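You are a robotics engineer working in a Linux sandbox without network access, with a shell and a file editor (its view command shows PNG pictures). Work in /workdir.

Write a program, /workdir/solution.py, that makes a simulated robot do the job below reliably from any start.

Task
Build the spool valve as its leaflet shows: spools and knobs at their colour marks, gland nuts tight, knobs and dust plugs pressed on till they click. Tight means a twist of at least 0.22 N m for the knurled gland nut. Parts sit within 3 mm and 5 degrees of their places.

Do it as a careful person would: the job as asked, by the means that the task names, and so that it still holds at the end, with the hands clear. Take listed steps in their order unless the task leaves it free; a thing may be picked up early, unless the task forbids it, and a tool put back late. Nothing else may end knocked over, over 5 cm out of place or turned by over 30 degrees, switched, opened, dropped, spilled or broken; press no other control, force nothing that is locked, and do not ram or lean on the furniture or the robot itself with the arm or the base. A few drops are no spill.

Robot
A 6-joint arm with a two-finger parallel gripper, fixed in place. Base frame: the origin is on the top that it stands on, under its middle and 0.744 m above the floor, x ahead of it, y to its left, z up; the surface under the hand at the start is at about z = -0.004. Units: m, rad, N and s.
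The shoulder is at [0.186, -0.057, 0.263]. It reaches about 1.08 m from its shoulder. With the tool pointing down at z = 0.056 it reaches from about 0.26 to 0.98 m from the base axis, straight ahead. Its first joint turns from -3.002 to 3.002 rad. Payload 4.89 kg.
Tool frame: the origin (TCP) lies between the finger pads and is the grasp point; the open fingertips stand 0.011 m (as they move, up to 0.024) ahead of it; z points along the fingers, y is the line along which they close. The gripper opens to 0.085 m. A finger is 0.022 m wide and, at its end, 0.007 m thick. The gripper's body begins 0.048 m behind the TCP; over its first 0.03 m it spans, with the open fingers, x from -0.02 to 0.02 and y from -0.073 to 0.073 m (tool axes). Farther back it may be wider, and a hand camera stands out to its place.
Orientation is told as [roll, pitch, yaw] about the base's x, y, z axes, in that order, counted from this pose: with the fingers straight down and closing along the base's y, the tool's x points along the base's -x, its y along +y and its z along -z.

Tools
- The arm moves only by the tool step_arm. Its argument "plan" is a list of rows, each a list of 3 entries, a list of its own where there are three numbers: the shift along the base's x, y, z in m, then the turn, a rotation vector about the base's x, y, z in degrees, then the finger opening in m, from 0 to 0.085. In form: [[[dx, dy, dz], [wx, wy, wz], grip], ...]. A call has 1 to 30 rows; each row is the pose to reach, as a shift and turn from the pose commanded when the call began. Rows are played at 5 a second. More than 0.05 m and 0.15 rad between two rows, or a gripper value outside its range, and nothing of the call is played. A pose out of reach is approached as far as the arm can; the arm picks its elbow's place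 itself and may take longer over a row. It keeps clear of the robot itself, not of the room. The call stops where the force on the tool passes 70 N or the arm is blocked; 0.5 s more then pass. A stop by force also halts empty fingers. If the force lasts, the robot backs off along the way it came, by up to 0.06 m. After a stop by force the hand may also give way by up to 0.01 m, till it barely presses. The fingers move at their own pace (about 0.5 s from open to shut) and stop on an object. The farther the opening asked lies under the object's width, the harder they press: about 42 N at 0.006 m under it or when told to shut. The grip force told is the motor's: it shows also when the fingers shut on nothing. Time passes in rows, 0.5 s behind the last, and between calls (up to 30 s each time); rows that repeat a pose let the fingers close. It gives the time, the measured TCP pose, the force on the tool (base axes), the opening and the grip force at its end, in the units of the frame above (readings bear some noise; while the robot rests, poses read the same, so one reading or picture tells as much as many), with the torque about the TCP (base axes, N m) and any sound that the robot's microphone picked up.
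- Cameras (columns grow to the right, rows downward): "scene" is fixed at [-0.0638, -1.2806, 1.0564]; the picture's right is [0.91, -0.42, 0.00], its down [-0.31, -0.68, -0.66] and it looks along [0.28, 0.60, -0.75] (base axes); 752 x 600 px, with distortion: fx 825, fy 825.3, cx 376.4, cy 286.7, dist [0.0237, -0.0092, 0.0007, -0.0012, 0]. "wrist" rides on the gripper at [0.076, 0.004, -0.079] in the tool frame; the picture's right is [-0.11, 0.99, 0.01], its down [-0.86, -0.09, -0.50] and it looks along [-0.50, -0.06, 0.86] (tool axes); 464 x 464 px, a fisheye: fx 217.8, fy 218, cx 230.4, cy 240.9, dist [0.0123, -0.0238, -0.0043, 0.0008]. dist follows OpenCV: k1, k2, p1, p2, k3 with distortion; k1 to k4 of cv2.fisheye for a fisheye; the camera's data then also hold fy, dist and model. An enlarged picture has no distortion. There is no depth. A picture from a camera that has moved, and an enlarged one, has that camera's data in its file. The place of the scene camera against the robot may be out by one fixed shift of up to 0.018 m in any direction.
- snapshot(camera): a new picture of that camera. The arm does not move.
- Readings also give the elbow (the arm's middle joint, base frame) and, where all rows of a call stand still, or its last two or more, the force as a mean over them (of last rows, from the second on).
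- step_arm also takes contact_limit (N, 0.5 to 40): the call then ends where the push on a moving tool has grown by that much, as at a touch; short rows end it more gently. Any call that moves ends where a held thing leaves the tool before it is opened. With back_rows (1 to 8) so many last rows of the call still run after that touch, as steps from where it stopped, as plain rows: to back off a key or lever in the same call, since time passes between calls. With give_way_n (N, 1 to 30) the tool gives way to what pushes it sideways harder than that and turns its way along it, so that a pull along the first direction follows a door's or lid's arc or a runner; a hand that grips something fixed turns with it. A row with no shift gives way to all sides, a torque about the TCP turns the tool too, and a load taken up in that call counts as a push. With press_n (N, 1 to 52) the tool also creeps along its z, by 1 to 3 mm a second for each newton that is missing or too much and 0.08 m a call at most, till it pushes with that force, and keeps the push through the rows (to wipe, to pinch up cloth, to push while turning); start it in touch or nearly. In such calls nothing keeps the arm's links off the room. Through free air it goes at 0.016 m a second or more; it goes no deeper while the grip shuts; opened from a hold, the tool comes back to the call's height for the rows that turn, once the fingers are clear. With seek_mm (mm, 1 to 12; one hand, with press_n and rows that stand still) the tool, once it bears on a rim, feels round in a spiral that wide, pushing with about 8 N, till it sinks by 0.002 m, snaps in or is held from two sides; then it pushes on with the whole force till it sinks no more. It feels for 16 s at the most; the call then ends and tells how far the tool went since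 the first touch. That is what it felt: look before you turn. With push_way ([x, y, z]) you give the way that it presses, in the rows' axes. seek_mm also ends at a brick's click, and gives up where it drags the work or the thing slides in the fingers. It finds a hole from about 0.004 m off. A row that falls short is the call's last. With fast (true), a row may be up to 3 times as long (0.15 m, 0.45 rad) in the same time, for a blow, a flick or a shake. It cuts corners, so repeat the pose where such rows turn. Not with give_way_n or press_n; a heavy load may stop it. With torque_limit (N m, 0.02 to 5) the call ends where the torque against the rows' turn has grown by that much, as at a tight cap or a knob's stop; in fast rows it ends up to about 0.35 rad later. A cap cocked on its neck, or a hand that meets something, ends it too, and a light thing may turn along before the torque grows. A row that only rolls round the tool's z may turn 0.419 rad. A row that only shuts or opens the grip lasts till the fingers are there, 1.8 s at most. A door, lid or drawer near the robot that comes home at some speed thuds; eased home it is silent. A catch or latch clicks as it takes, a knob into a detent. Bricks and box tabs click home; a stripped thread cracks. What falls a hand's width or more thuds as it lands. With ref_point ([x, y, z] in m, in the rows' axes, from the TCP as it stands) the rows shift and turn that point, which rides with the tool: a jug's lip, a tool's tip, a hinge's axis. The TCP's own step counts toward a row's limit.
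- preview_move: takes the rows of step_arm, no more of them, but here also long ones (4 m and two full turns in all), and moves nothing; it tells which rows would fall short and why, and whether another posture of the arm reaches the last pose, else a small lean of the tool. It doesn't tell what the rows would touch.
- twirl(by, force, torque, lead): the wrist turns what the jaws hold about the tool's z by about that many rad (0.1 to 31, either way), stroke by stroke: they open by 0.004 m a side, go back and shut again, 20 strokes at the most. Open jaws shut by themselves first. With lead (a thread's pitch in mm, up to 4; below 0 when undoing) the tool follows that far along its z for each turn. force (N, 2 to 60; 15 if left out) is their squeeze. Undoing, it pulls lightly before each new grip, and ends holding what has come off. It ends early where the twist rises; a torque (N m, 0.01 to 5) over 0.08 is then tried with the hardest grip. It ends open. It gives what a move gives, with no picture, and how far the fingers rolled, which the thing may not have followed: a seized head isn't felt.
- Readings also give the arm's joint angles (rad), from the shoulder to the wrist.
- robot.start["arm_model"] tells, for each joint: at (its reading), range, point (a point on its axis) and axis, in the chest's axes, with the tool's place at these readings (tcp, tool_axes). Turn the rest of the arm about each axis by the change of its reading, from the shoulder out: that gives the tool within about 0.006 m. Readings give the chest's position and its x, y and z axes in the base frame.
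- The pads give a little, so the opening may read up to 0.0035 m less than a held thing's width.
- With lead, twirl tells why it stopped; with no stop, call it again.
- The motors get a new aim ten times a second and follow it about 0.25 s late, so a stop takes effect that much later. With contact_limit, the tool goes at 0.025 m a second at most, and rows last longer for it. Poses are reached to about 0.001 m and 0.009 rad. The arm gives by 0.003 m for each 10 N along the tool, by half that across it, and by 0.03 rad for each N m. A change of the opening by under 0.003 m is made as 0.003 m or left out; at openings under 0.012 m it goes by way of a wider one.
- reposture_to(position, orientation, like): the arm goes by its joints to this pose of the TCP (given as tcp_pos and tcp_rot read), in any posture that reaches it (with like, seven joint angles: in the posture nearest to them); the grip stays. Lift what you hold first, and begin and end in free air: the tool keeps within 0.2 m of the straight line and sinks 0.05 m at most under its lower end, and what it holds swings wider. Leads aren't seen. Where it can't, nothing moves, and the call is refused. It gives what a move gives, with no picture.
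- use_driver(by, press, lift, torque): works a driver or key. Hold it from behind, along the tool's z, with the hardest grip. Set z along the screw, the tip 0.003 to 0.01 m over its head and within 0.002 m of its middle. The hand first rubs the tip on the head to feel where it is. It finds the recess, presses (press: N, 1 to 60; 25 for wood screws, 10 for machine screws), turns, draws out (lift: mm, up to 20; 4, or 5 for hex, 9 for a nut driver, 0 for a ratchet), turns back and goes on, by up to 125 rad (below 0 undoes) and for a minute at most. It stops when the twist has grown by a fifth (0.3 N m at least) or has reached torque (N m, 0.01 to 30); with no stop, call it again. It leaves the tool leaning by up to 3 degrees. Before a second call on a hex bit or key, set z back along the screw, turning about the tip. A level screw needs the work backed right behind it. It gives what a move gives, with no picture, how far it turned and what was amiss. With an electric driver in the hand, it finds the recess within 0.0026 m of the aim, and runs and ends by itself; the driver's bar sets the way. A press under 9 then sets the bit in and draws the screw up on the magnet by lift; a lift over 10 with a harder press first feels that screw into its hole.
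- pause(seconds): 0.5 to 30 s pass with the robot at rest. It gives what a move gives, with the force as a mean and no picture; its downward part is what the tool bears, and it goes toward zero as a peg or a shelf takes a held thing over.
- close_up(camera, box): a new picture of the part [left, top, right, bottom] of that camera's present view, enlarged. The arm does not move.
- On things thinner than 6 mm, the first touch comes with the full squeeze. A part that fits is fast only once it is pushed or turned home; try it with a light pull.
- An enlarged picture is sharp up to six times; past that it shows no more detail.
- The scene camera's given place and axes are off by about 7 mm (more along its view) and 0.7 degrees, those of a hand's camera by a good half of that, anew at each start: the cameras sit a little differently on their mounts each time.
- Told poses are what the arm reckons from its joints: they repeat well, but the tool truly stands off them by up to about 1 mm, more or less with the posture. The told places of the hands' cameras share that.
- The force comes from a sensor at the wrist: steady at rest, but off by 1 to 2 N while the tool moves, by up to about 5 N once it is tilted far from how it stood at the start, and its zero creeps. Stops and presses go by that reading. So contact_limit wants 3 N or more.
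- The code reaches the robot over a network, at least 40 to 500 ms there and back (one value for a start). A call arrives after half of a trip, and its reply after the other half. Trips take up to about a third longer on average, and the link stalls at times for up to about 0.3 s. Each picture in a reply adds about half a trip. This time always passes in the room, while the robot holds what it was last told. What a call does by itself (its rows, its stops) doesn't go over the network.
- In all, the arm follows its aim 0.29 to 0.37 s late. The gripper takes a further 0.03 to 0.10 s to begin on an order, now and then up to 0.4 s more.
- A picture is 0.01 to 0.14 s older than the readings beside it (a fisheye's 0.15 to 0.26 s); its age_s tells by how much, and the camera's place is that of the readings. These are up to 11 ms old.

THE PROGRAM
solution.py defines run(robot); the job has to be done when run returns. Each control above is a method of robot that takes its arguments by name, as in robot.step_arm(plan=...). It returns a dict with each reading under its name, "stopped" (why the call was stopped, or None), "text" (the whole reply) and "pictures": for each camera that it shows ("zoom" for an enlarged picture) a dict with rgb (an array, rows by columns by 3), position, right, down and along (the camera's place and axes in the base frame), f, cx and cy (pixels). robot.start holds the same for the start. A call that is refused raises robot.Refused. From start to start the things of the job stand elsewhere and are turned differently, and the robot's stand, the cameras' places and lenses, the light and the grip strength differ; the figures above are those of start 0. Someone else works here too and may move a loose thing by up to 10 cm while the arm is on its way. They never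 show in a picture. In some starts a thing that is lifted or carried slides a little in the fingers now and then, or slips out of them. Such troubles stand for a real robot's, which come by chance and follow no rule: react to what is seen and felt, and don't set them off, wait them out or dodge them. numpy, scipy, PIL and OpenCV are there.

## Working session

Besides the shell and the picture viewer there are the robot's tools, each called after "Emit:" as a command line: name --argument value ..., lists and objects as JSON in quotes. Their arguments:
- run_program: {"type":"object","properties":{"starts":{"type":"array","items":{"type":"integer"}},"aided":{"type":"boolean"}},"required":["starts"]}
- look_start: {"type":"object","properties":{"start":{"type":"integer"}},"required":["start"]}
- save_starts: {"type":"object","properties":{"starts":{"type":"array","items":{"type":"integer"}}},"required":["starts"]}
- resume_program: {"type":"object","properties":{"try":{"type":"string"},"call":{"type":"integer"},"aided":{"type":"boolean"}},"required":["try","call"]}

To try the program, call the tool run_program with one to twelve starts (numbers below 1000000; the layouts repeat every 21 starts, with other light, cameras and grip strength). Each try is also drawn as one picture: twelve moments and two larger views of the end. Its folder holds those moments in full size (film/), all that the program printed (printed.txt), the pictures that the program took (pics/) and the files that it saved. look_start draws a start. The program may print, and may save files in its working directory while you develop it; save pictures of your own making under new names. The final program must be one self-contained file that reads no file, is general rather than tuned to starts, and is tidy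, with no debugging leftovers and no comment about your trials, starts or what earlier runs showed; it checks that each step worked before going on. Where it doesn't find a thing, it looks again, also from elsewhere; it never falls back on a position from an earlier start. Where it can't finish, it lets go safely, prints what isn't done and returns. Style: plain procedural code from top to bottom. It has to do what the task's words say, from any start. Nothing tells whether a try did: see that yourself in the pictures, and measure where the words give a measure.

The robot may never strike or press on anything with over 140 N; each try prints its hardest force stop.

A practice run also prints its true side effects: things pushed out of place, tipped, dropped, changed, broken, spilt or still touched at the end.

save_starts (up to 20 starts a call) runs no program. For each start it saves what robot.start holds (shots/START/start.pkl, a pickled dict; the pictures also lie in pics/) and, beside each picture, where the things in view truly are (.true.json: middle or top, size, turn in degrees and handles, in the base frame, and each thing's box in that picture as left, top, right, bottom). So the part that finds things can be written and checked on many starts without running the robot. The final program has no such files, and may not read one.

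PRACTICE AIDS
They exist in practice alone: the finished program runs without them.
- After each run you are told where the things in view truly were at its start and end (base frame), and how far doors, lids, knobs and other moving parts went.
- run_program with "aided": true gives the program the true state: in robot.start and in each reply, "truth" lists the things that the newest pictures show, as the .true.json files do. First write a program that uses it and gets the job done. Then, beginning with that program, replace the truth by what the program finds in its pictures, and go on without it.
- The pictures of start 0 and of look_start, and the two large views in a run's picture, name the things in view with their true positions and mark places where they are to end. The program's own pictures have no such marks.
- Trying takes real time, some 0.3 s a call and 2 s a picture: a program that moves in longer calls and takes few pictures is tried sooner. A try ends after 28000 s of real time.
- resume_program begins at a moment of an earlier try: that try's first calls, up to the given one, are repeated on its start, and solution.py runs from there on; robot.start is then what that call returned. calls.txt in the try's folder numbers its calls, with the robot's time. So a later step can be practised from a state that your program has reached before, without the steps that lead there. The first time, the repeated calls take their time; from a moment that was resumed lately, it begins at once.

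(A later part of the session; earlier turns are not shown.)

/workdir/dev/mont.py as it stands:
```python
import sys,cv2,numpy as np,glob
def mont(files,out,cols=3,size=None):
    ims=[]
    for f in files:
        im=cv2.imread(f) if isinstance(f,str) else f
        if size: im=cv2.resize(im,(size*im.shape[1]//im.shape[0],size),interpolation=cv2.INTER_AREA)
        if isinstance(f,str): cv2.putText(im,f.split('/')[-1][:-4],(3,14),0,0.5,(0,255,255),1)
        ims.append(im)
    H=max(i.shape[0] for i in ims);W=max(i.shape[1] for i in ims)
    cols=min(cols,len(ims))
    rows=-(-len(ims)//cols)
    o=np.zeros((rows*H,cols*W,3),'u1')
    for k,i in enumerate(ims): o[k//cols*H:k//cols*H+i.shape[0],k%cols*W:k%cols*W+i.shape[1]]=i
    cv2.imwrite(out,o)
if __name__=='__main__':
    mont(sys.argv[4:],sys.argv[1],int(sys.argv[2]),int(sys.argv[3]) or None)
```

View /workdir/v/a.png

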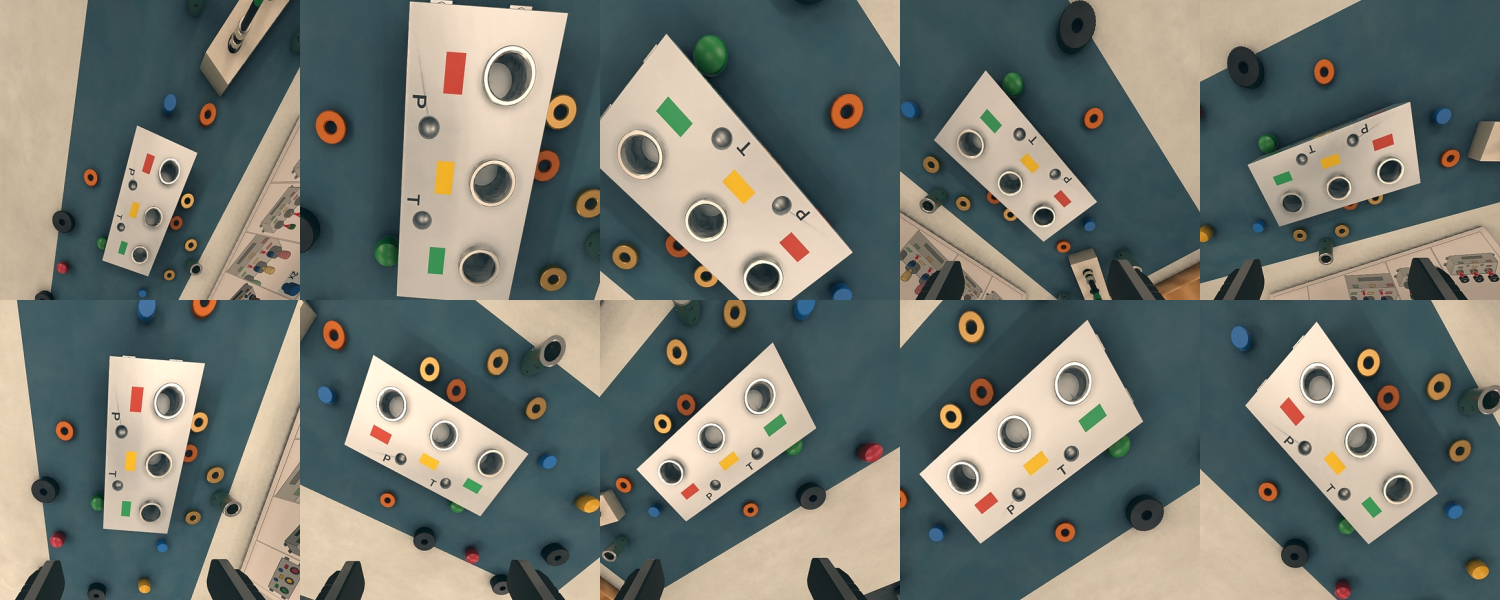

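```bash
cd /workdir && ls && ls src dev runs && cat src/10_head.py src/20_geom.py
```

```text
__pycache__
dev
pics
runs
shots
solution.py
src
start0
v
dev:
cal0.py
circ.py
common.py
h0.npy
h0z.npy
lib0.py
mont.py
prof.py
prof2.py
show.py
survey_main.py
t1.py
t2.py
wrap.py

runs:
002_start0
003_start0
004_start0
005_start0
006_start0
007_start0
008_start1
008_start8

src:
10_head.py
20_geom.py
30_arm.py
"""Builds the three-spool valve in the leaflet's order.

Sleeves, spools, guide bushes, seal rings, gland nuts, knobs, dust plugs.
Lengths are in metres unless a table says millimetres. A pose is a pair of
a position and a matrix whose columns are the axes, both in the base frame.
"""
import functools
import itertools

import cv2
import numpy as np
from scipy.ndimage import distance_transform_edt, gaussian_filter1d, maximum_filter
from scipy.optimize import least_squares
from scipy.spatial import cKDTree
from scipy.spatial.transform import Rotation

UP = np.array([0.0, 0.0, 1.0])

# Half sections of the parts: (radius, height above the foot) in millimetres.
SECTIONS = {
    "sleeve": [(7.9, 1), (8.9, 0), (11.5, 0), (12.4, 0.9), (12.4, 48.6), (11.5, 49.5), (8.9, 49.5), (7.9, 48.5)],
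    "spool": [(0, 0), (6.8, 0), (7.6, 0.8), (7.6, 45.6), (6.9, 46.3), (4.6, 46.3), (4.6, 73.5), (4.7, 73.5),
              (4.7, 84.7), (4.6, 84.7), (4.6, 86.5), (3.75, 87.3), (3.75, 97.5), (2.8, 98.5), (0, 98.5)],
    "bush": [(5, 1), (6, 0), (11.5, 0), (12.4, 0.9), (12.4, 9.6), (11.5, 10.5), (6, 10.5), (5, 9.5)],
    "seal": [(5, 1), (6, 0), (11.6, 0), (12.45, 0.8), (12.45, 7.8), (11.6, 8.6), (6, 8.6), (5, 7.6)],
    "nut": [(5.3, 16.5), (16, 16.5), (16, 0), (19.2, 0), (19.8, 0.6), (19.8, 18.8), (18.65, 20), (6.25, 20),
            (5.3, 19)],
    "knob": [(0, 10), (4, 10), (4, 0), (9.6, 0), (11, 2), (12.55, 14.5), (11, 24.5), (5.5, 26.4), (0, 27)],
    "plug": [(0, 0), (5.5, 0), (6.35, 1), (6.35, 7.2), (9.5, 7.2), (9.5, 18.4), (8.6, 19.2), (0, 19.2)],
    "neck": [(12.8, 0), (30, 0), (30, 51), (15.7, 51), (15.7, 60.5), (12.8, 60.5)],
}

# The valve body at scale 1, from the middle colour mark: along the row, towards the necks, up.
MARK_PITCH = 0.065
MARK_SIZE = (0.0225, 0.012)
NECK_BACK = 0.034
NECK_RISE = 0.0095
BORE_DEPTH = 0.051
BODY_HEIGHT = 0.0592
PORTS = [(-0.0325, -0.0138, 0.0), (0.0325, -0.0138, 0.0)]
HUES = {"red": 355, "yellow": 45, "green": 130}

# The arm: TCP to the wrist's middle, wrist link, sideways offset, usable span, usable roll.
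TOOL_LENGTH = 0.242
WRIST_LINK = 0.1
WRIST_OFFSET = 0.134
ARM_SPAN = (0.14, 0.803)
ROLL_RANGE = 2.85
TOOL_DOWN = np.diag([-1.0, 1.0, -1.0])


class Trouble(Exception):
    """A step could not be done."""


# ---------------------------------------------------------------- geometry

def unit(vectors):
    vectors = np.asarray(vectors, float)
    return vectors / np.maximum(np.linalg.norm(vectors, axis=-1, keepdims=True), 1e-12)


def turn(vector):
    return Rotation.from_rotvec(vector).as_matrix()


def turn_between(old, new):
    return Rotation.from_matrix(new @ old.T).as_rotvec()


def level(angle):
    return np.array([np.cos(angle), np.sin(angle), 0.0])


def bearing(vector):
    return float(np.arctan2(vector[1], vector[0]))


def wrapped(angle):
    return (angle + np.pi) % (2 * np.pi) - np.pi


def apart(a, b):
    """Distance between two points as seen from above."""
    return float(np.hypot(a[0] - b[0], a[1] - b[1]))


def at_height(point, z):
    return np.array([point[0], point[1], z])


def axes_round(axis):
    """Right-handed axes whose third one is the given one."""
    first = unit(np.cross(UP if abs(axis[2]) < 0.9 else [0.0, 1.0, 0.0], axis))
    return np.stack([first, np.cross(axis, first), axis], 1)


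def new_part(kind, scale, middle, axis=UP, colour=None):
    radius, length = np.max(SECTIONS[kind], 0) * scale / 1000
    return {"kind": kind, "colour": colour, "scale": scale, "radius": radius, "length": length,
            "middle": np.array(middle, float), "axis": np.array(axis, float)}


def foot_of(part):
    return part["middle"] - part["axis"] * part["length"] / 2


def section_of(part):
    """The half section in metres, with heights counted from the middle."""
    return np.array(SECTIONS[part["kind"]]) * part["scale"] / 1000 - [0, part["length"] / 2]


def depth_under(part):
    """How far the lowest point lies under the middle."""
    rise = part["axis"][2]
    return float(np.max(section_of(part) @ [np.sqrt(max(0.0, 1 - rise ** 2)), -rise]))


@functools.lru_cache(None)
def section_mask(kind):
    mask = np.zeros((1100, 400), np.uint8)
    cv2.fillPoly(mask, [np.round(np.array(SECTIONS[kind]) * 10 + [0, 20]).astype(np.int32)], 1)
    return cv2.erode(mask, np.ones((3, 3), np.uint8)) > 0


def inside(thing, points):
    """Which points lie in a part, or in a box given by middle, axes and half sizes."""
    offset = points - thing["middle"]
    if "half" in thing:
        return (np.abs(offset @ thing["axes"]) < thing["half"]).all(-1)
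    along = offset @ thing["axis"]
    out = np.sqrt(np.maximum((offset ** 2).sum(-1) - along ** 2, 0))
    rows = np.clip((along + thing["length"] / 2) * 1e4 / thing["scale"] + 20.5, 0, 1099).astype(int)
    columns = np.clip(out * 1e4 / thing["scale"] + 0.5, 0, 399).astype(int)
    return section_mask(thing["kind"])[rows, columns]


def in_sight(points, eye, things):
    rays = points[:, None] + np.geomspace(0.0006, 0.12, 40)[:, None] * unit(eye - points)[:, None]
    seen = np.ones(len(points), bool)
    for thing in things:
        seen &= ~inside(thing, rays).any(1)
    return seen


def outline(part, eye, spacing, screens=()):
    """Points, directions and weights of the edges of a part that are seen from eye."""
    section, axes = section_of(part), axes_round(part["axis"])
    local = (eye - part["middle"]) @ axes
    sides = np.roll(section, -1, 0) - section
    normals = unit(sides[:, ::-1] * [1, -1])
    pieces = []
    for k, (r, z) in enumerate(section):
        before, after = normals[k - 1], normals[k]
        angles = np.linspace(0, 2 * np.pi, int(2 * np.pi * r / spacing), endpoint=False)
        c, s = np.cos(angles), np.sin(angles)
        to_eye = np.stack([local[0] * c + local[1] * s - r, 0 * c + local[2] - z], 1)
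        first, second = to_eye @ before > 0, to_eye @ after > 0
        convex = before[0] * after[1] > before[1] * after[0]
        weight = 1.0 * (convex & (first != second)) + 0.3 * (first & second & (before @ after < 0.85))
        pieces.append(np.stack([r * c, r * s, 0 * c + z, -s, c, 0 * c, weight], 1))
        lever = after[0] * np.hypot(local[0], local[1])
        grazing = after[0] * r - after[1] * (local[2] - z)
        count = int(np.hypot(*sides[k]) / spacing + 0.5)
        if lever > abs(grazing) and count:
            line = section[k] + np.outer((np.arange(count) + 0.5) / count, sides[k])
            for sign in (-1, 1):
                spread = np.stack([level(bearing(local) + sign * np.arccos(grazing / lever)), UP])
                pieces.append(np.c_[line @ spread, np.tile(unit(sides[k]) @ spread, (count, 1)), np.ones(count)])
    edges = np.concatenate(pieces)
    edges = edges[edges[:, 6] > 0]
    points = part["middle"] + edges[:, :3] @ axes.T
    seen = in_sight(points, eye, [part, *screens])
    return points[seen], edges[seen, 3:6] @ axes.T, edges[seen, 6]


# ---------------------------------------------------------------- pictures

def as_view(picture, error=np.zeros(6)):
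    """A picture as a pinhole view, with the camera's mounting error taken out."""
    left, _, right = np.linalg.svd(np.stack([picture["right"], picture["down"], picture["along"]], 1))
    axes = left @ right
    return {"rgb": picture["rgb"], "f": picture["f"], "centre": np.array([picture["cx"], picture["cy"]]),
            "eye": picture["position"] + axes @ error[:3], "axes": axes @ turn(error[3:])}


def project(view, points):
    local = (points - view["eye"]) @ view["axes"]
    return view["centre"] + view["f"] * local[..., :2] / np.maximum(local[..., 2:], 1e-3)


def rays_of(view, pixels):
    flat = (np.asarray(pixels, float) - view["centre"]) / view["f"]
    return flat @ view["axes"][:, :2].T + view["axes"][:, 2]


def on_plane(view, pixels, z):
    rays = rays_of(view, pixels)
    return view["eye"] + rays * (z - view["eye"][2]) / np.minimum(rays[..., 2:], -1e-3)


def fisheye_pixels(lens, rays):
    """Where rays, given in the camera's axes, fall in the wrist picture."""
    out = np.maximum(np.hypot(rays[..., 0], rays[..., 1]), 1e-9)
    angle = np.arctan2(out, rays[..., 2])
    bent = angle * np.polyval([*lens["dist"][::-1], 1], angle ** 2) / out
    return rays[..., :2] * bent[..., None] * [lens["f"], lens["fy"]] + [lens["cx"], lens["cy"]]


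def sample(image, pixels):
    grid = np.asarray(pixels, np.float32).reshape(len(pixels), -1, 2)
    values = cv2.remap(image, grid, None, cv2.INTER_LINEAR, borderMode=cv2.BORDER_REPLICATE)
    return values.reshape(np.shape(pixels)[:-1] + image.shape[2:])


def prepare(view):
    """Adds the shades, the usable area and the field of edge directions to a view."""
    rgb = view["rgb"].astype(np.float32)
    view["shades"] = cv2.GaussianBlur(rgb, (0, 0), 0.8)
    dimmed = np.log(view["shades"] + 25)
    usable = view.get("usable", np.ones(rgb.shape[:2], np.uint8))
    view["usable"] = cv2.erode(usable, np.ones((7, 7), np.uint8), borderType=cv2.BORDER_CONSTANT, borderValue=0)
    gx, gy = (cv2.Sobel(dimmed, -1, *order, scale=0.125) for order in ((1, 0), (0, 1)))
    field = np.dstack([(gx * gx - gy * gy).sum(2), 2 * (gx * gy).sum(2)])
    power = np.linalg.norm(field, axis=2)
    view["grain"] = max(float(np.sqrt(np.median(power[view["usable"] > 0]))), 0.004)
    view["edges"] = field * (view["usable"] / (power + (4 * view["grain"]) ** 2))[..., None]
    return view


def drawn(view, part, spacing, screens):
    """A part's outline in a view: points, pixels, normals in the picture, weights."""
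    points, directions, weights = outline(part, view["eye"], spacing, [*screens, *view.get("screens", ())])
    pixels = project(view, points)
    along = unit(project(view, points + 1e-4 * directions) - pixels)
    return points, pixels, along[:, ::-1] * [1, -1], weights


def match(view, part, shifts, screens=(), spacing=0.003):
    """For each shift of a part: the outline length that lies on edges, and the length in view."""
    points, _, normals, weights = drawn(view, part, spacing, screens)
    if not len(points):
        return np.zeros(len(shifts)), np.zeros(len(shifts))
    local = np.float32((points - view["eye"]) @ view["axes"])[None] + np.float32(shifts @ view["axes"])[:, None]
    pixels = np.float32(view["centre"]) + np.float32(view["f"]) * local[..., :2] / np.maximum(local[..., 2:], 1e-3)
    doubled = np.stack([normals[:, 0] ** 2 - normals[:, 1] ** 2, 2 * normals[:, 0] * normals[:, 1]], 1)
    found = sample(view["edges"], pixels).reshape(len(shifts), -1) @ np.float32(doubled * weights[:, None]).ravel()
    return found * spacing, sample(view["usable"], pixels) @ weights * spacing


def nearest_edges(view, pixels, normals, reach):
    """How far along each normal the likeliest edge lies, in pixels, and how clear it is (0 to 1)."""
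    steps = np.arange(-2 * reach - 1.5, 2 * reach + 1.6, 0.25)
    lines = sample(view["shades"], pixels[:, None] + steps[:, None] * normals[:, None])
    slope = 4 * np.linalg.norm(gaussian_filter1d(lines, 2, axis=1, order=1), axis=2)
    peaks = slope * (slope == maximum_filter(slope, (1, 5))) / (lines.mean(2) + 25)
    clear = peaks ** 2 / (peaks ** 2 + (4 * view["grain"]) ** 2)
    best = (clear * peaks ** 0.3 * np.exp(-0.5 * (steps / reach) ** 2)).argmax(1)
    return steps[best], clear[np.arange(len(best)), best] * sample(view["usable"], pixels)


def refine(views, part, slides, turns=(), screens=()):
    """Slides and turns a part till its outline lies on the edges; "fit" tells how much of it does."""
    motions = np.array([[*way, 0, 0, 0] for way in slides] + [[0, 0, 0, *(30 * way)] for way in turns], float)
    part = dict(part, fit=0.0)
    for tolerance in (0.001, 0.0007, 0.0004, 0.0003, 0.0002, 0.0002):
        rows, misses, trust, hits, total = [], [], [], 0.0, 0.0
        for view in views:
            points, pixels, normals, weights = drawn(view, part, 0.0008, screens)
            if not len(points):
                continue
            size = view["f"] / ((part["middle"] - view["eye"]) @ view["axes"][:, 2])
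            reach = float(np.clip(tolerance * size, 1.0, 8.0))
            miss, clear = nearest_edges(view, pixels, normals, reach)
            moves = motions[:, None, :3] + np.cross(motions[:, None, 3:], points - part["middle"])
            rows.append(((project(view, points + 1e-5 * moves) - pixels) * normals).sum(2).T / 1e-5)
            misses.append(miss)
            trust.append(weights * clear / (1 + (miss / reach) ** 2) ** 2)
            hits += weights @ ((clear > 0.3) & (np.abs(miss) <= 1.3 * reach))
            total += weights @ sample(view["usable"], pixels)
        if total < 15:
            return dict(part, fit=0.0)
        rows, misses, trust = np.concatenate(rows), np.concatenate(misses), np.concatenate(trust)
        normal = rows.T * trust @ rows + 1e6 * np.eye(len(motions))
        step = np.linalg.solve(normal, rows.T * trust @ misses) @ motions
        part.update(middle=part["middle"] + step[:3], axis=turn(step[3:]) @ part["axis"], fit=hits / total)
    return part
```

```bash
cd /workdir && cat src/30_arm.py dev/survey_main.py dev/wrap.py dev/common.py dev/t2.py
```

```text
# ---------------------------------------------------------------- the arm

def tool_axes(heading, tilt=0.0):
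    """Tool axes with the camera towards heading; a positive tilt raises the camera's side."""
    return turn(UP * (heading + np.pi)) @ TOOL_DOWN @ turn([0, tilt, 0])


def tool_pose(job):
    axes = Rotation.from_euler("xyz", job["now"]["tcp_rot"]).as_matrix() @ TOOL_DOWN
    return np.array(job["now"]["tcp_pos"]), axes


def tip_reach(gap):
    """How far the fingertips stand ahead of the TCP at an opening."""
    return np.sqrt(0.0575 ** 2 - (gap / 2 - 0.0057) ** 2) - 0.0332


def posture(job, pose):
    """The wrist's roll and the middles of the wrist's three housings, and whether the arm reaches the pose."""
    position, axes = pose
    wrist = position - TOOL_LENGTH * axes[:, 2]
    out = max(apart(wrist, job["shoulder"]), WRIST_OFFSET)
    sideways = level(bearing(wrist - job["shoulder"]) + np.arccos(WRIST_OFFSET / out))
    link = unit(np.cross(axes[:, 2], sideways))
    housings = np.array([wrist, wrist - WRIST_LINK * link, wrist - WRIST_LINK * link - WRIST_OFFSET * sideways])
    roll = np.arctan2(link @ axes[:, 1], -link @ axes[:, 0])
    span = np.linalg.norm(housings[2] - job["shoulder"])
    reached = ARM_SPAN[0] < span < ARM_SPAN[1] and out > 0.2 and abs(sideways @ axes[:, 2]) < 0.85
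    return roll, housings, reached and abs(roll) < ROLL_RANGE


def reaches(job, pose):
    return posture(job, pose)[2]


def take_reply(job, reply):
    job["now"] = reply
    job["heard"] += [line for line in reply["text"].splitlines() if line.startswith("heard")]
    return reply


def play(job, poses, grip=None, **options):
    """Runs the tool through the poses; tells why it stopped early, or None."""
    job["grip"] = job["grip"] if grip is None else float(np.clip(grip, 0, 0.085))
    size = 30 if options else 20
    for first in range(0, len(poses), size):
        chunk = poses[first:first + size]
        position, axes = job["aim"]
        plan = [[(p - position).tolist(), np.degrees(turn_between(axes, a)).tolist(), job["grip"]] for p, a in chunk]
        stopped = take_reply(job, job["robot"].step_arm(plan=plan, **options))["stopped"]
        # Rows count from the commanded pose, which is not told: it is tracked, and drawn to the readings.
        (position, axes), (now, now_axes) = chunk[-1], tool_pose(job)
        if stopped or np.linalg.norm(now - position) > 0.002:
            job["aim"] = (now, now_axes)
        else:
            job["aim"] = (position + 0.3 * (now - position), turn(0.3 * turn_between(axes, now_axes)) @ axes)
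        if stopped:
            return stopped
    return None


def line(job, start, end, step=0.04):
    """Poses from start to end; the wrist rolls the way that its range allows."""
    leans = [Rotation.align_vectors(axes[:, 2], -UP)[0].as_rotvec() for _, axes in (start, end)]
    first, last = (bearing(turn(-lean) @ axes[:, 0]) for lean, (_, axes) in zip(leans, (start, end)))
    swing = wrapped(bearing(end[0] - job["shoulder"]) - bearing(start[0] - job["shoulder"]))
    rough = swing + posture(job, start)[0] - posture(job, end)[0]
    spin = rough + wrapped(last - first - rough)
    angle = abs(spin) + np.linalg.norm(leans[1] - leans[0])
    count = int(max(1, np.ceil(np.linalg.norm(end[0] - start[0]) / step), np.ceil(angle / 0.13)))
    return [(start[0] + (end[0] - start[0]) * k, turn(leans[0] + (leans[1] - leans[0]) * k) @ tool_axes(first + spin * k))
            for k in np.arange(1, count + 1) / count]


def move(job, position, axes=None, step=0.03, rest=0, grip=None):
    end = (position, job["aim"][1] if axes is None else axes)
    return play(job, line(job, job["aim"], end, step) + [end] * rest, grip)


def set_grip(job, opening):
    play(job, [job["aim"]] * 3, opening)


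def feel_down(job, z, limit=6.0, step=0.003):
    """Lowers the TCP to z, but stops at a touch; tells whether there was one."""
    position, axes = job["aim"]
    return bool(play(job, line(job, job["aim"], (at_height(position, z), axes), step), contact_limit=limit))


# ---------------------------------------------------------------- keeping clear

def new_box(middle, axes, half):
    return {"middle": np.array(middle, float), "axes": axes, "half": np.array(half, float)}


def skin(thing):
    """Points on the surface of a part or a box."""
    if "half" in thing:
        grid = np.stack(np.meshgrid(*(np.linspace(-1, 1, int(h / 0.003) + 2) for h in thing["half"])), -1)
        return thing["middle"] + (grid[np.abs(grid).max(-1) > 0.999] * thing["half"]) @ thing["axes"].T
    section = section_of(thing)
    heights = np.linspace(-0.499, 0.499, int(thing["length"] / 0.006) + 2) * thing["length"]
    spans = list(zip(section, np.roll(section, -1, 0)))
    radii = [max(max(a[0], b[0]) for a, b in spans if a[1] <= z <= b[1]) for z in heights]
    ring = np.array([level(angle) for angle in np.linspace(0, 2 * np.pi, 20, endpoint=False)])
    points = np.concatenate([r * ring + z * UP for r, z in zip(radii, heights)])
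    return thing["middle"] + points @ axes_round(thing["axis"]).T


def surroundings(job, but=()):
    """Points on all that is known to stand on the bench."""
    things = [t for t in job["loose"] + job["fitted"] + job["boxes"] if not any(t is other for other in but)]
    return np.concatenate([job["clutter"], *map(skin, things)])


def hand_boxes(gap):
    """One half of the hand as boxes in tool axes: their lower and upper corners."""
    tip, pad = tip_reach(gap), gap / 2
    return np.array([
        [(-0.011, pad, tip - 0.038), (0.011, pad + 0.008, tip)],
        [(-0.008, pad, tip - 0.04), (0.008, pad + 0.015, tip - 0.016)],
        [(-0.02, pad, tip - 0.05), (0.02, pad + 0.02, tip - 0.036)],
        [(-0.014, pad, tip - 0.06), (0.014, pad + 0.034, tip - 0.041)],
        [(-0.02, pad, tip - 0.078), (0.02, pad / 2 + 0.053, tip - 0.058)],
        [(-0.02, 0, -0.095), (0.02, pad / 4 + 0.064, -0.048)],
        [(-0.065, 0, -0.13), (0.0, 0.022, -0.077)],
        [(0.0, 0, -0.125), (0.08, 0.012, -0.088)],
        [(0.062, 0, -0.115), (0.106, 0.024, -0.07)]])


def clearance(job, pose, gap, points):
    """The least room that the hand and the wrist have at a pose."""
    position, axes = pose
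    local = (points - position) @ axes
    local[:, 1] = np.abs(local[:, 1])
    local = local[(local[:, 0] ** 2 + local[:, 1] ** 2 < 0.15 ** 2) & (local[:, 2] < 0.08)]
    boxes, housings = hand_boxes(gap), posture(job, pose)[1]
    rooms = [0.05, housings[:, 2].min() - 0.07 - job["table"]]
    for low, high in boxes[2:]:
        corners = np.array(list(itertools.product((low[0], high[0]), (-high[1], high[1]), (low[2], high[2]))))
        rooms.append(position[2] + (corners @ axes[2]).min() - job["table"])
    if len(local):
        beyond = np.maximum(boxes[:, None, 0] - local, local - boxes[:, None, 1])
        rooms.append((np.linalg.norm(np.maximum(beyond, 0), axis=2) + np.minimum(beyond.max(2), 0)).min())
        rooms.append(np.maximum(np.hypot(local[:, 0], local[:, 1]) - 0.043, local[:, 2] + 0.072).min())
    high = points[points[:, 2] > housings[:, 2].min() - 0.12]
    if len(high):
        rooms.append(np.linalg.norm(high - housings[:, None], axis=2).min() - 0.075)
    return float(min(rooms))


def travel(job, position, axes, grip=None, rest=2):
    """Goes up, over all that is in the way, and down to a pose."""
    points, start = surroundings(job), job["aim"]
    gap = max(job["now"]["finger_gap"], grip or 0)
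    held = job["held"]
    hang = max(0.025, np.linalg.norm(held["middle"]) + held["length"] / 2 + 0.005) if held else 0.025
    height = max(min(start[0][2], position[2]), job["table"] + 0.065 + hang)
    for pose in line(job, start, (position, axes), 0.02)[::2] + [(position, axes)]:
        under = points[np.linalg.norm(points[:, :2] - pose[0][:2], axis=1) < 0.03 + hang, 2]
        height = max(height, under.max(initial=-1) + hang + 0.012)
        while height < job["table"] + 0.4 and clearance(job, (at_height(pose[0], height), pose[1]), gap, points) < 0.015:
            height += 0.01
    corners = [start, (at_height(start[0], max(height, start[0][2])), start[1]),
               (at_height(position, max(height, position[2])), axes), (position, axes)]
    poses = [pose for a, b in zip(corners, corners[1:]) for pose in line(job, a, b, 0.03 if held else 0.04)]
    return play(job, poses + [(position, axes)] * rest, grip)


# ---------------------------------------------------------------- looking

def camera_over(job, point, heading):
    """The pose, within reach, that brings the wrist camera nearest to a point."""
    inward = unit(at_height(job["shoulder"] - point, 0))
    inward *= 1 if apart(point, job["shoulder"]) > 0.5 else -1
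    for shift, swing in itertools.product(np.arange(0, 0.8, 0.02), (0, 0.4, -0.4)):
        axes = tool_axes(heading + swing)
        position = point + shift * inward - axes @ job["mount"][0]
        if reaches(job, (position, axes)):
            return position, axes
    raise Trouble("no pose to look from is within reach")


def close_picture(job, point, radius):
    """An enlarged wrist picture of what lies within radius of a point."""
    position, axes = tool_pose(job)
    ray = ((point - position) @ axes - job["mount"][0]) @ job["mount"][1]
    size = np.array(job["lens"]["rgb"].shape[1::-1])
    middle = np.clip(fisheye_pixels(job["lens"], ray), 0.1 * size, 0.9 * size)
    half = max(30, job["lens"]["f"] * np.arctan(radius / np.linalg.norm(ray)))
    box = np.r_[np.maximum(middle - half, 0), np.minimum(middle + half, size)]
    return job["robot"].close_up(camera="wrist", box=[int(edge) for edge in box])["pictures"]["zoom"]


def close_view(job, point, radius):
    """The same as a view; it also holds the tool's pose and the fingers that may hide things."""
    picture = close_picture(job, point, radius)
    told, view = as_view(picture), prepare(as_view(picture, job["error"]))
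    axes = told["axes"] @ job["mount"][1].T
    position = told["eye"] - axes @ job["mount"][0]
    view["tool"] = (position, axes)
    view["screens"] = [new_box(position + axes @ ((low + high) / 2 * [1, side, 1]), axes, (high - low) / 2 + 0.0005)
                       for low, high in hand_boxes(job["now"]["finger_gap"])[:3] for side in (-1, 1)]
    return view


def straighten(job, picture, across):
    """A fisheye picture redrawn as seen straight down, its rows along across; the hand is left out."""
    lens = as_view(picture, job["error"])
    down = unit(np.cross(-UP, across))
    view = {"picture": picture, "eye": lens["eye"], "f": 260.0, "centre": np.array([359.5, 359.5]),
            "axes": np.stack([across, down, np.cross(across, down)], 1)}
    rays = rays_of(view, np.dstack(np.meshgrid(np.arange(720), np.arange(720)))) @ lens["axes"]
    pixels = fisheye_pixels(picture, rays)
    in_tool, size = rays @ job["mount"][1].T, np.array(picture["rgb"].shape[1::-1])
    view["rgb"] = sample(picture["rgb"], pixels)
    view["usable"] = np.uint8((in_tool[..., 0] > -0.6 * in_tool[..., 2])
                              & (np.linalg.norm(pixels - size / 2, axis=2) < 0.46 * size.min()))
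    return view


def wide_view(job):
    return straighten(job, job["robot"].snapshot(camera="wrist")["pictures"]["wrist"], level(0))


def tint(rgb):
    """Hue in degrees and saturation of colours."""
    rgb = np.asarray(rgb, np.float32)
    hsv = cv2.cvtColor(rgb.reshape(1, -1, 3), cv2.COLOR_RGB2HSV).reshape(rgb.shape)
    return hsv[..., 0], hsv[..., 1]


def hue_gap(a, b):
    return np.abs((a - b + 180) % 360 - 180)


def name_colours(hues):
    """The three colour names in the order that suits three hues best, and the worst mismatch."""
    order = min(itertools.permutations(HUES), key=lambda names: sum(hue_gap(HUES[n], h) ** 2 for n, h in zip(names, hues)))
    return order, max(hue_gap(HUES[n], h) for n, h in zip(order, hues))


# ---------------------------------------------------------------- the valve body

def colour_patches(view, z):
    """Coloured patches of a mark's size on a grey face at height z: middle, hue, the grey round them."""
    rgb = cv2.GaussianBlur(view["rgb"].astype(np.float32), (0, 0), 0.7)
    light = rgb.min(2)
    pale = (light > np.percentile(light, 60)) & (rgb.max(2) < 250)
    white = np.median(rgb[pale] / light[pale, None], 0) if pale.any() else np.ones(3)
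    count, labels, stats, _ = cv2.connectedComponentsWithStats(np.uint8(tint(rgb / white)[1] > 0.3), connectivity=4)
    patches = []
    for k in 1 + np.flatnonzero(stats[1:, 4] > 20):
        x, y, w, h = stats[k, :4]
        if min(x, y) < 6 or x + w > rgb.shape[1] - 6 or y + h > rgb.shape[0] - 6:
            continue
        window = np.s_[y - 6:y + h + 6, x - 6:x + w + 6]
        mask, colours = labels[window] == k, rgb[window]
        points = on_plane(view, np.dstack(np.mgrid[window][::-1]), z)
        sides = np.sqrt(12 * np.abs(np.linalg.eigvalsh(np.cov(points[mask][:, :2].T))))[::-1] / MARK_SIZE
        if sides.min() < 0.7 or sides.max() > 1.45:
            continue
        beyond = distance_transform_edt(~mask)
        colour, grey = np.median(colours[mask], 0), np.median(colours[(beyond > 2) & (beyond < 5)], 0)
        share = (colours - grey) @ (colour - grey) / max(np.sum((colour - grey) ** 2), 1)
        area = np.clip(2 * share - 0.5, 0, 1) * (beyond < 3) * ((points - view["eye"]) @ view["axes"][:, 2]) ** 3
        if area.sum() > 0:
            patches.append({"middle": np.tensordot(area, points, 2) / area.sum(),
                            "hue": float(tint(colour / (grey + 1))[0]), "grey": grey})
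    return patches


def find_marks(view, z):
    """The body's three colour marks, from left to right with the necks behind them; or None."""
    best, found = 0.75, None
    for trio in itertools.permutations(colour_patches(view, z), 3):
        left, middle, right = (patch["middle"] for patch in trio)
        scale = apart(left, right) / (2 * MARK_PITCH)
        if not 0.8 < scale < 1.2 or apart(middle, (left + right) / 2) > 0.004:
            continue
        colours, mismatch = name_colours([patch["hue"] for patch in trio])
        bores = np.array([left, middle, right]) + np.cross(UP, unit(right - left)) * NECK_BACK * scale + UP * NECK_RISE
        spots = bores[:, None] + [0.008 * level(angle) for angle in range(6)]
        shade = np.median(sample(view["rgb"], project(view, spots))) / np.mean([patch["grey"] for patch in trio])
        if mismatch < 40 and shade < best:
            best, found = shade, [dict(patch, colour=colour) for patch, colour in zip(trio, colours)]
    return found


def find_body(job):
    """The colour marks as the wrist camera sees them from high above."""
    scene, top = as_view(job["robot"].start["pictures"]["scene"]), job["table"] + BODY_HEIGHT
    marks = find_marks(scene, top)
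    centre = on_plane(scene, scene["centre"], top)
    places = ([marks[1]["middle"]] if marks else []) + [centre] + [centre + 0.2 * level(angle) for angle in range(6)]
    for place in places:
        heading = bearing(job["shoulder"] - place)
        travel(job, *camera_over(job, at_height(place, job["table"] + 0.4), heading), grip=0.085)
        marks = find_marks(as_view(close_picture(job, place, 0.16)), top) or find_marks(wide_view(job), top)
        if marks:
            return marks
        marks = find_marks(as_view(job["robot"].snapshot(camera="scene")["pictures"]["scene"]), top)
        if marks and len(places) < 11:
            places.insert(next(k for k, other in enumerate(places) if other is place) + 1, marks[1]["middle"])
    raise Trouble("the valve body was not found")


def fit_camera(sightings, marks):
    """The wrist camera's mounting error and the marks' places that explain all sightings best."""
    def misses(x):
        seen = [project(as_view(picture, x[:6]), x[6:].reshape(3, 3)) - pixels for picture, pixels in sightings]
        return np.r_[np.ravel(seen), x[:3] * 40, x[3:6] * 20]

    result = least_squares(misses, np.r_[np.zeros(6), np.ravel(marks)], loss="soft_l1", f_scale=0.5, x_scale=1e-3)
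    return result.x[:6], result.x[6:].reshape(3, 3), float(np.std(result.fun))


def on_body(job, along, back, up):
    return job["origin"] + job["axes"] @ [along, back, up] * job["scale"]


def measure_body(job):
    """Places the body and calibrates the wrist camera on its marks; a touch settles the height."""
    found = find_body(job)
    job["colours"] = [mark["colour"] for mark in found]
    marks, sightings, greys = np.array([mark["middle"] for mark in found]), [], []
    home = bearing(job["shoulder"] - marks[1]) - 0.25
    for swing, height in ((0, 0.2), (2.3, 0.2), (2.3, 0.08), (1.15, 0.08), (0, 0.08), (-1.15, 0.08), (-2.3, 0.08),
                          (-2.3, 0.17), (-0.8, 0.13)):
        travel(job, marks[1] + UP * height - 0.03 * level(home + swing), tool_axes(home + swing), rest=4)
        picture = close_picture(job, marks[1], 0.095)
        view = as_view(picture, job["error"])
        found = find_marks(view, marks[1, 2])
        if found:
            sightings.append((picture, project(view, np.array([mark["middle"] for mark in found]))))
            greys += [mark["grey"] / mark["grey"].mean() for mark in found]
        if len(sightings) >= 2:
            job["error"], marks, miss = fit_camera(sightings, marks)
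    if len(sightings) < 6 or miss > 1.0:
        raise Trouble("the wrist camera could not be calibrated on the colour marks")
    along = level(bearing(marks[2] - marks[0]))
    job.update(origin=marks.mean(0), axes=np.stack([along, np.cross(UP, along), UP], 1), white=np.median(greys, 0),
               scale=apart(marks[0], marks[2]) / (2 * MARK_PITCH), front=bearing(along) - np.pi / 2)
    spot = on_body(job, 0, -0.01, 0) + UP * tip_reach(0)
    travel(job, spot + UP * 0.025, tool_axes(job["front"]), grip=0)
    if not feel_down(job, spot[2] - 0.02, 4, 0.0016):
        raise Trouble("the top of the body was not felt")
    rise = tool_pose(job)[0][2] - spot[2]
    job["origin"] = job["origin"] + UP * rise
    job["error"][:3] -= job["mount"][1][2] * rise
    job["table"] = on_body(job, 0, 0, -BODY_HEIGHT)[2]
    job["boxes"] = [new_box(on_body(job, 0, 0.0167, -BODY_HEIGHT / 2), job["axes"],
                            np.array([0.1, 0.0475, BODY_HEIGHT / 2]) * job["scale"])]
    for end, back in itertools.product((-0.108, 0.108), (-0.0118, 0.0452)):
        job["boxes"].append(new_box(on_body(job, end, back, 0.002 - BODY_HEIGHT), job["axes"], [0.008, 0.009, 0.002]))

def new_job(robot):
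    job = {"robot": robot, "now": robot.start, "grip": 0.085, "error": np.zeros(6), "table": 0.0, "held": None,
           "lens": robot.start["pictures"]["wrist"], "heard": [], "loose": [], "fitted": [], "boxes": [],
           "clutter": np.zeros((0, 3))}
    job["aim"] = position, axes = tool_pose(job)
    wrist = as_view(job["lens"])
    job["mount"] = ((wrist["eye"] - position) @ axes, axes.T @ wrist["axes"])
    job["shoulder"] = np.add(robot.start["chest position"], robot.start["arm_model"]["point"][0])
    return job

def run(robot):
    job=new_job(robot)
    dbg(_os.path.exists('/workdir/dev/h0.npy'),_os.getcwd())
    measure_body(job)
    dbg('CAL',job['error'],job['origin'],job['scale'],job['table'],job['white'],job['colours'])
    pics=[]
    for back,alongs in ((-0.09,np.arange(-0.3,0.43,0.12)),(0.085,np.arange(0.42,-0.31,-0.12))):
        for a in alongs:
            travel(job,*camera_over(job,at_height(on_body(job,a,back,0),job['table']+0.27),job['front']),rest=3)
            pics.append(wide_view(job)['picture'])
            dbg('roll',posture(job,tool_pose(job))[0],job['now']['joint angles'])
    _pk.dump((pics,{k:v for k,v in job.items() if k!='robot'}),open('survey.pkl','wb'))


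# ======== practice wrapper ========
import pickle as _pk, time as _tm, traceback as _tb, os as _os, sys as _sys
_LOG=open('log.txt','w')
_N=[0]
def _fmt(x):
    if isinstance(x,np.ndarray): return str(np.round(x,4).tolist())
    if isinstance(x,(float,np.floating)): return '%.4g'%x
    if isinstance(x,dict) and 'kind' in x: return '<%s %s %s ax%s %s>'%(x['kind'],x['colour'] or '',_fmt(x['middle']),np.round(x['axis'],3).tolist(),' '.join('%s=%s'%(k,_fmt(x[k])) for k in ('fit','score','hue','sat','paint') if k in x))
    if isinstance(x,(list,tuple)): return '['+', '.join(map(_fmt,x))+']'
    return str(x)
def dbg(*a):
    print('#%d'%_N[0],*map(_fmt,a),file=_LOG,flush=True)
class _Proxy:
    def __init__(s,robot): s._r=robot; s.Refused=robot.Refused; s.start=robot.start; s._rec=[s._strip(robot.start)]
    def _strip(s,r): return {k:({c:{a:b for a,b in p.items() if a!='rgb'} for c,p in v.items()} if k=='pictures' else v) for k,v in r.items()}
    def __getattr__(s,name):
        def f(**kw):
            t=_tm.time(); r=getattr(s._r,name)(**kw); _N[0]+=1
            s._rec.append(dict(s._strip(r),_call=name,_kw=kw))
            st=[x.name for x in _tb.extract_stack()[:-1]]; st=[x for x in st[st.index('run')+2:] if x not in('play','close_picture')]
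            if 'tcp_pos' in r:
                skip=('clock','tcp_','ft_force','wrist_t','finger_gap','grasp_f','joint','elbow','chest','mean force')
                ex=[l.replace("the force on the tool changed by as much as was asked; the commanded pose now lies on the row's line, as far along as the tool got",'CONTACT') for l in r['text'].split('\n') if not l.startswith(skip)]
                print('  %d'%_N[0],'/'.join(st[-3:]),{k:(len(v) if k=='plan' else v) for k,v in kw.items()},'t',r['clock'],r['tcp_pos'],r['tcp_rot'],'F',r.get('mean force',r['ft_force']),'Tz',r['wrist_torque'][2],'g',r['finger_gap'],r['grasp_force'],ex or '',file=_LOG,flush=True)
            else: print('  %d'%_N[0],'/'.join(st[-3:]),name,file=_LOG,flush=True)
            if 'truth' in r: _TRUTH[:]=r['truth']
            return r
        return f
_TRUTH=[]
_run=run
def run(robot):
    p=_Proxy(robot); t=_tm.time(); c=_tm.process_time()
    try: _run(p)
    except BaseException:
        dbg(_tb.format_exc()); raise
    finally:
        dbg('real',_tm.time()-t,'cpu',_tm.process_time()-c); _pk.dump(p._rec,open('rec.pkl','wb'))
import glob,sys,pickle,json,time
sys.path.insert(0,'/workdir/dev')
for f in sorted(glob.glob('/workdir/src/*.py')): exec(compile(open(f).read(),f,'exec'))
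from mont import mont
np.set_printoptions(precision=4,suppress=True,linewidth=170)
def overlay(view,parts,screens=(),k=1,spacing=0.001,crop=None):
    im=cv2.resize(view['rgb'][...,::-1],None,fx=k,fy=k,interpolation=cv2.INTER_CUBIC).copy()
    for p in parts:
        _,px,_,w=drawn(view,p,spacing,screens)
        for q,ww in zip(px,w):
            x,y=np.round((q+0.5)*k-0.5).astype(int)
            if 0<=x<im.shape[1] and 0<=y<im.shape[0]: im[y,x]=(255,0,255) if ww>0.5 else (255,255,0)
    if crop:
        c=((project(view,parts[0]['middle'])+0.5)*k).astype(int)
        im=cv2.getRectSubPix(im,(crop+1,crop+1),(float(c[0]),float(c[1])))
    return im
def load(run):
    d=glob.glob(f'/workdir/runs/{run}')[0]
    rec=pickle.load(open(d+'/rec.pkl','rb'))
    files=sorted(glob.glob(d+'/pics/*.png'),key=lambda f:int(f.split('/')[-1].split('_')[0]))
    files=[f for f in files if not f.split('/')[-1].startswith('000_')]
    rec[0].setdefault('_file',d+'/pics/000_scene.png')
    todo=[r for r in rec[1:] if r['pictures'] and '_file' not in r]
    for r,f in zip(todo,files[-len(todo):]): r['_file']=f
    return d,rec
def pic(d,rec,i):
    name,p=next(iter(rec[i]['pictures'].items()))
    return dict(p,rgb=cv2.imread(rec[i]['_file'])[...,::-1].copy())
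from common import *
d,rec=load('008_start1')
ims=[]
for i,r in enumerate(rec):
    if r['pictures']:
        v=as_view(pic(d,rec,i)); ps=colour_patches(v,0.059)
        print(i,[(p['middle'][:2],round(p['hue'])) for p in ps],find_marks(v,0.059) is not None); ims.append(v['rgb'][...,::-1])
mont(ims[1:],'/workdir/v/a.png',5,300)
```

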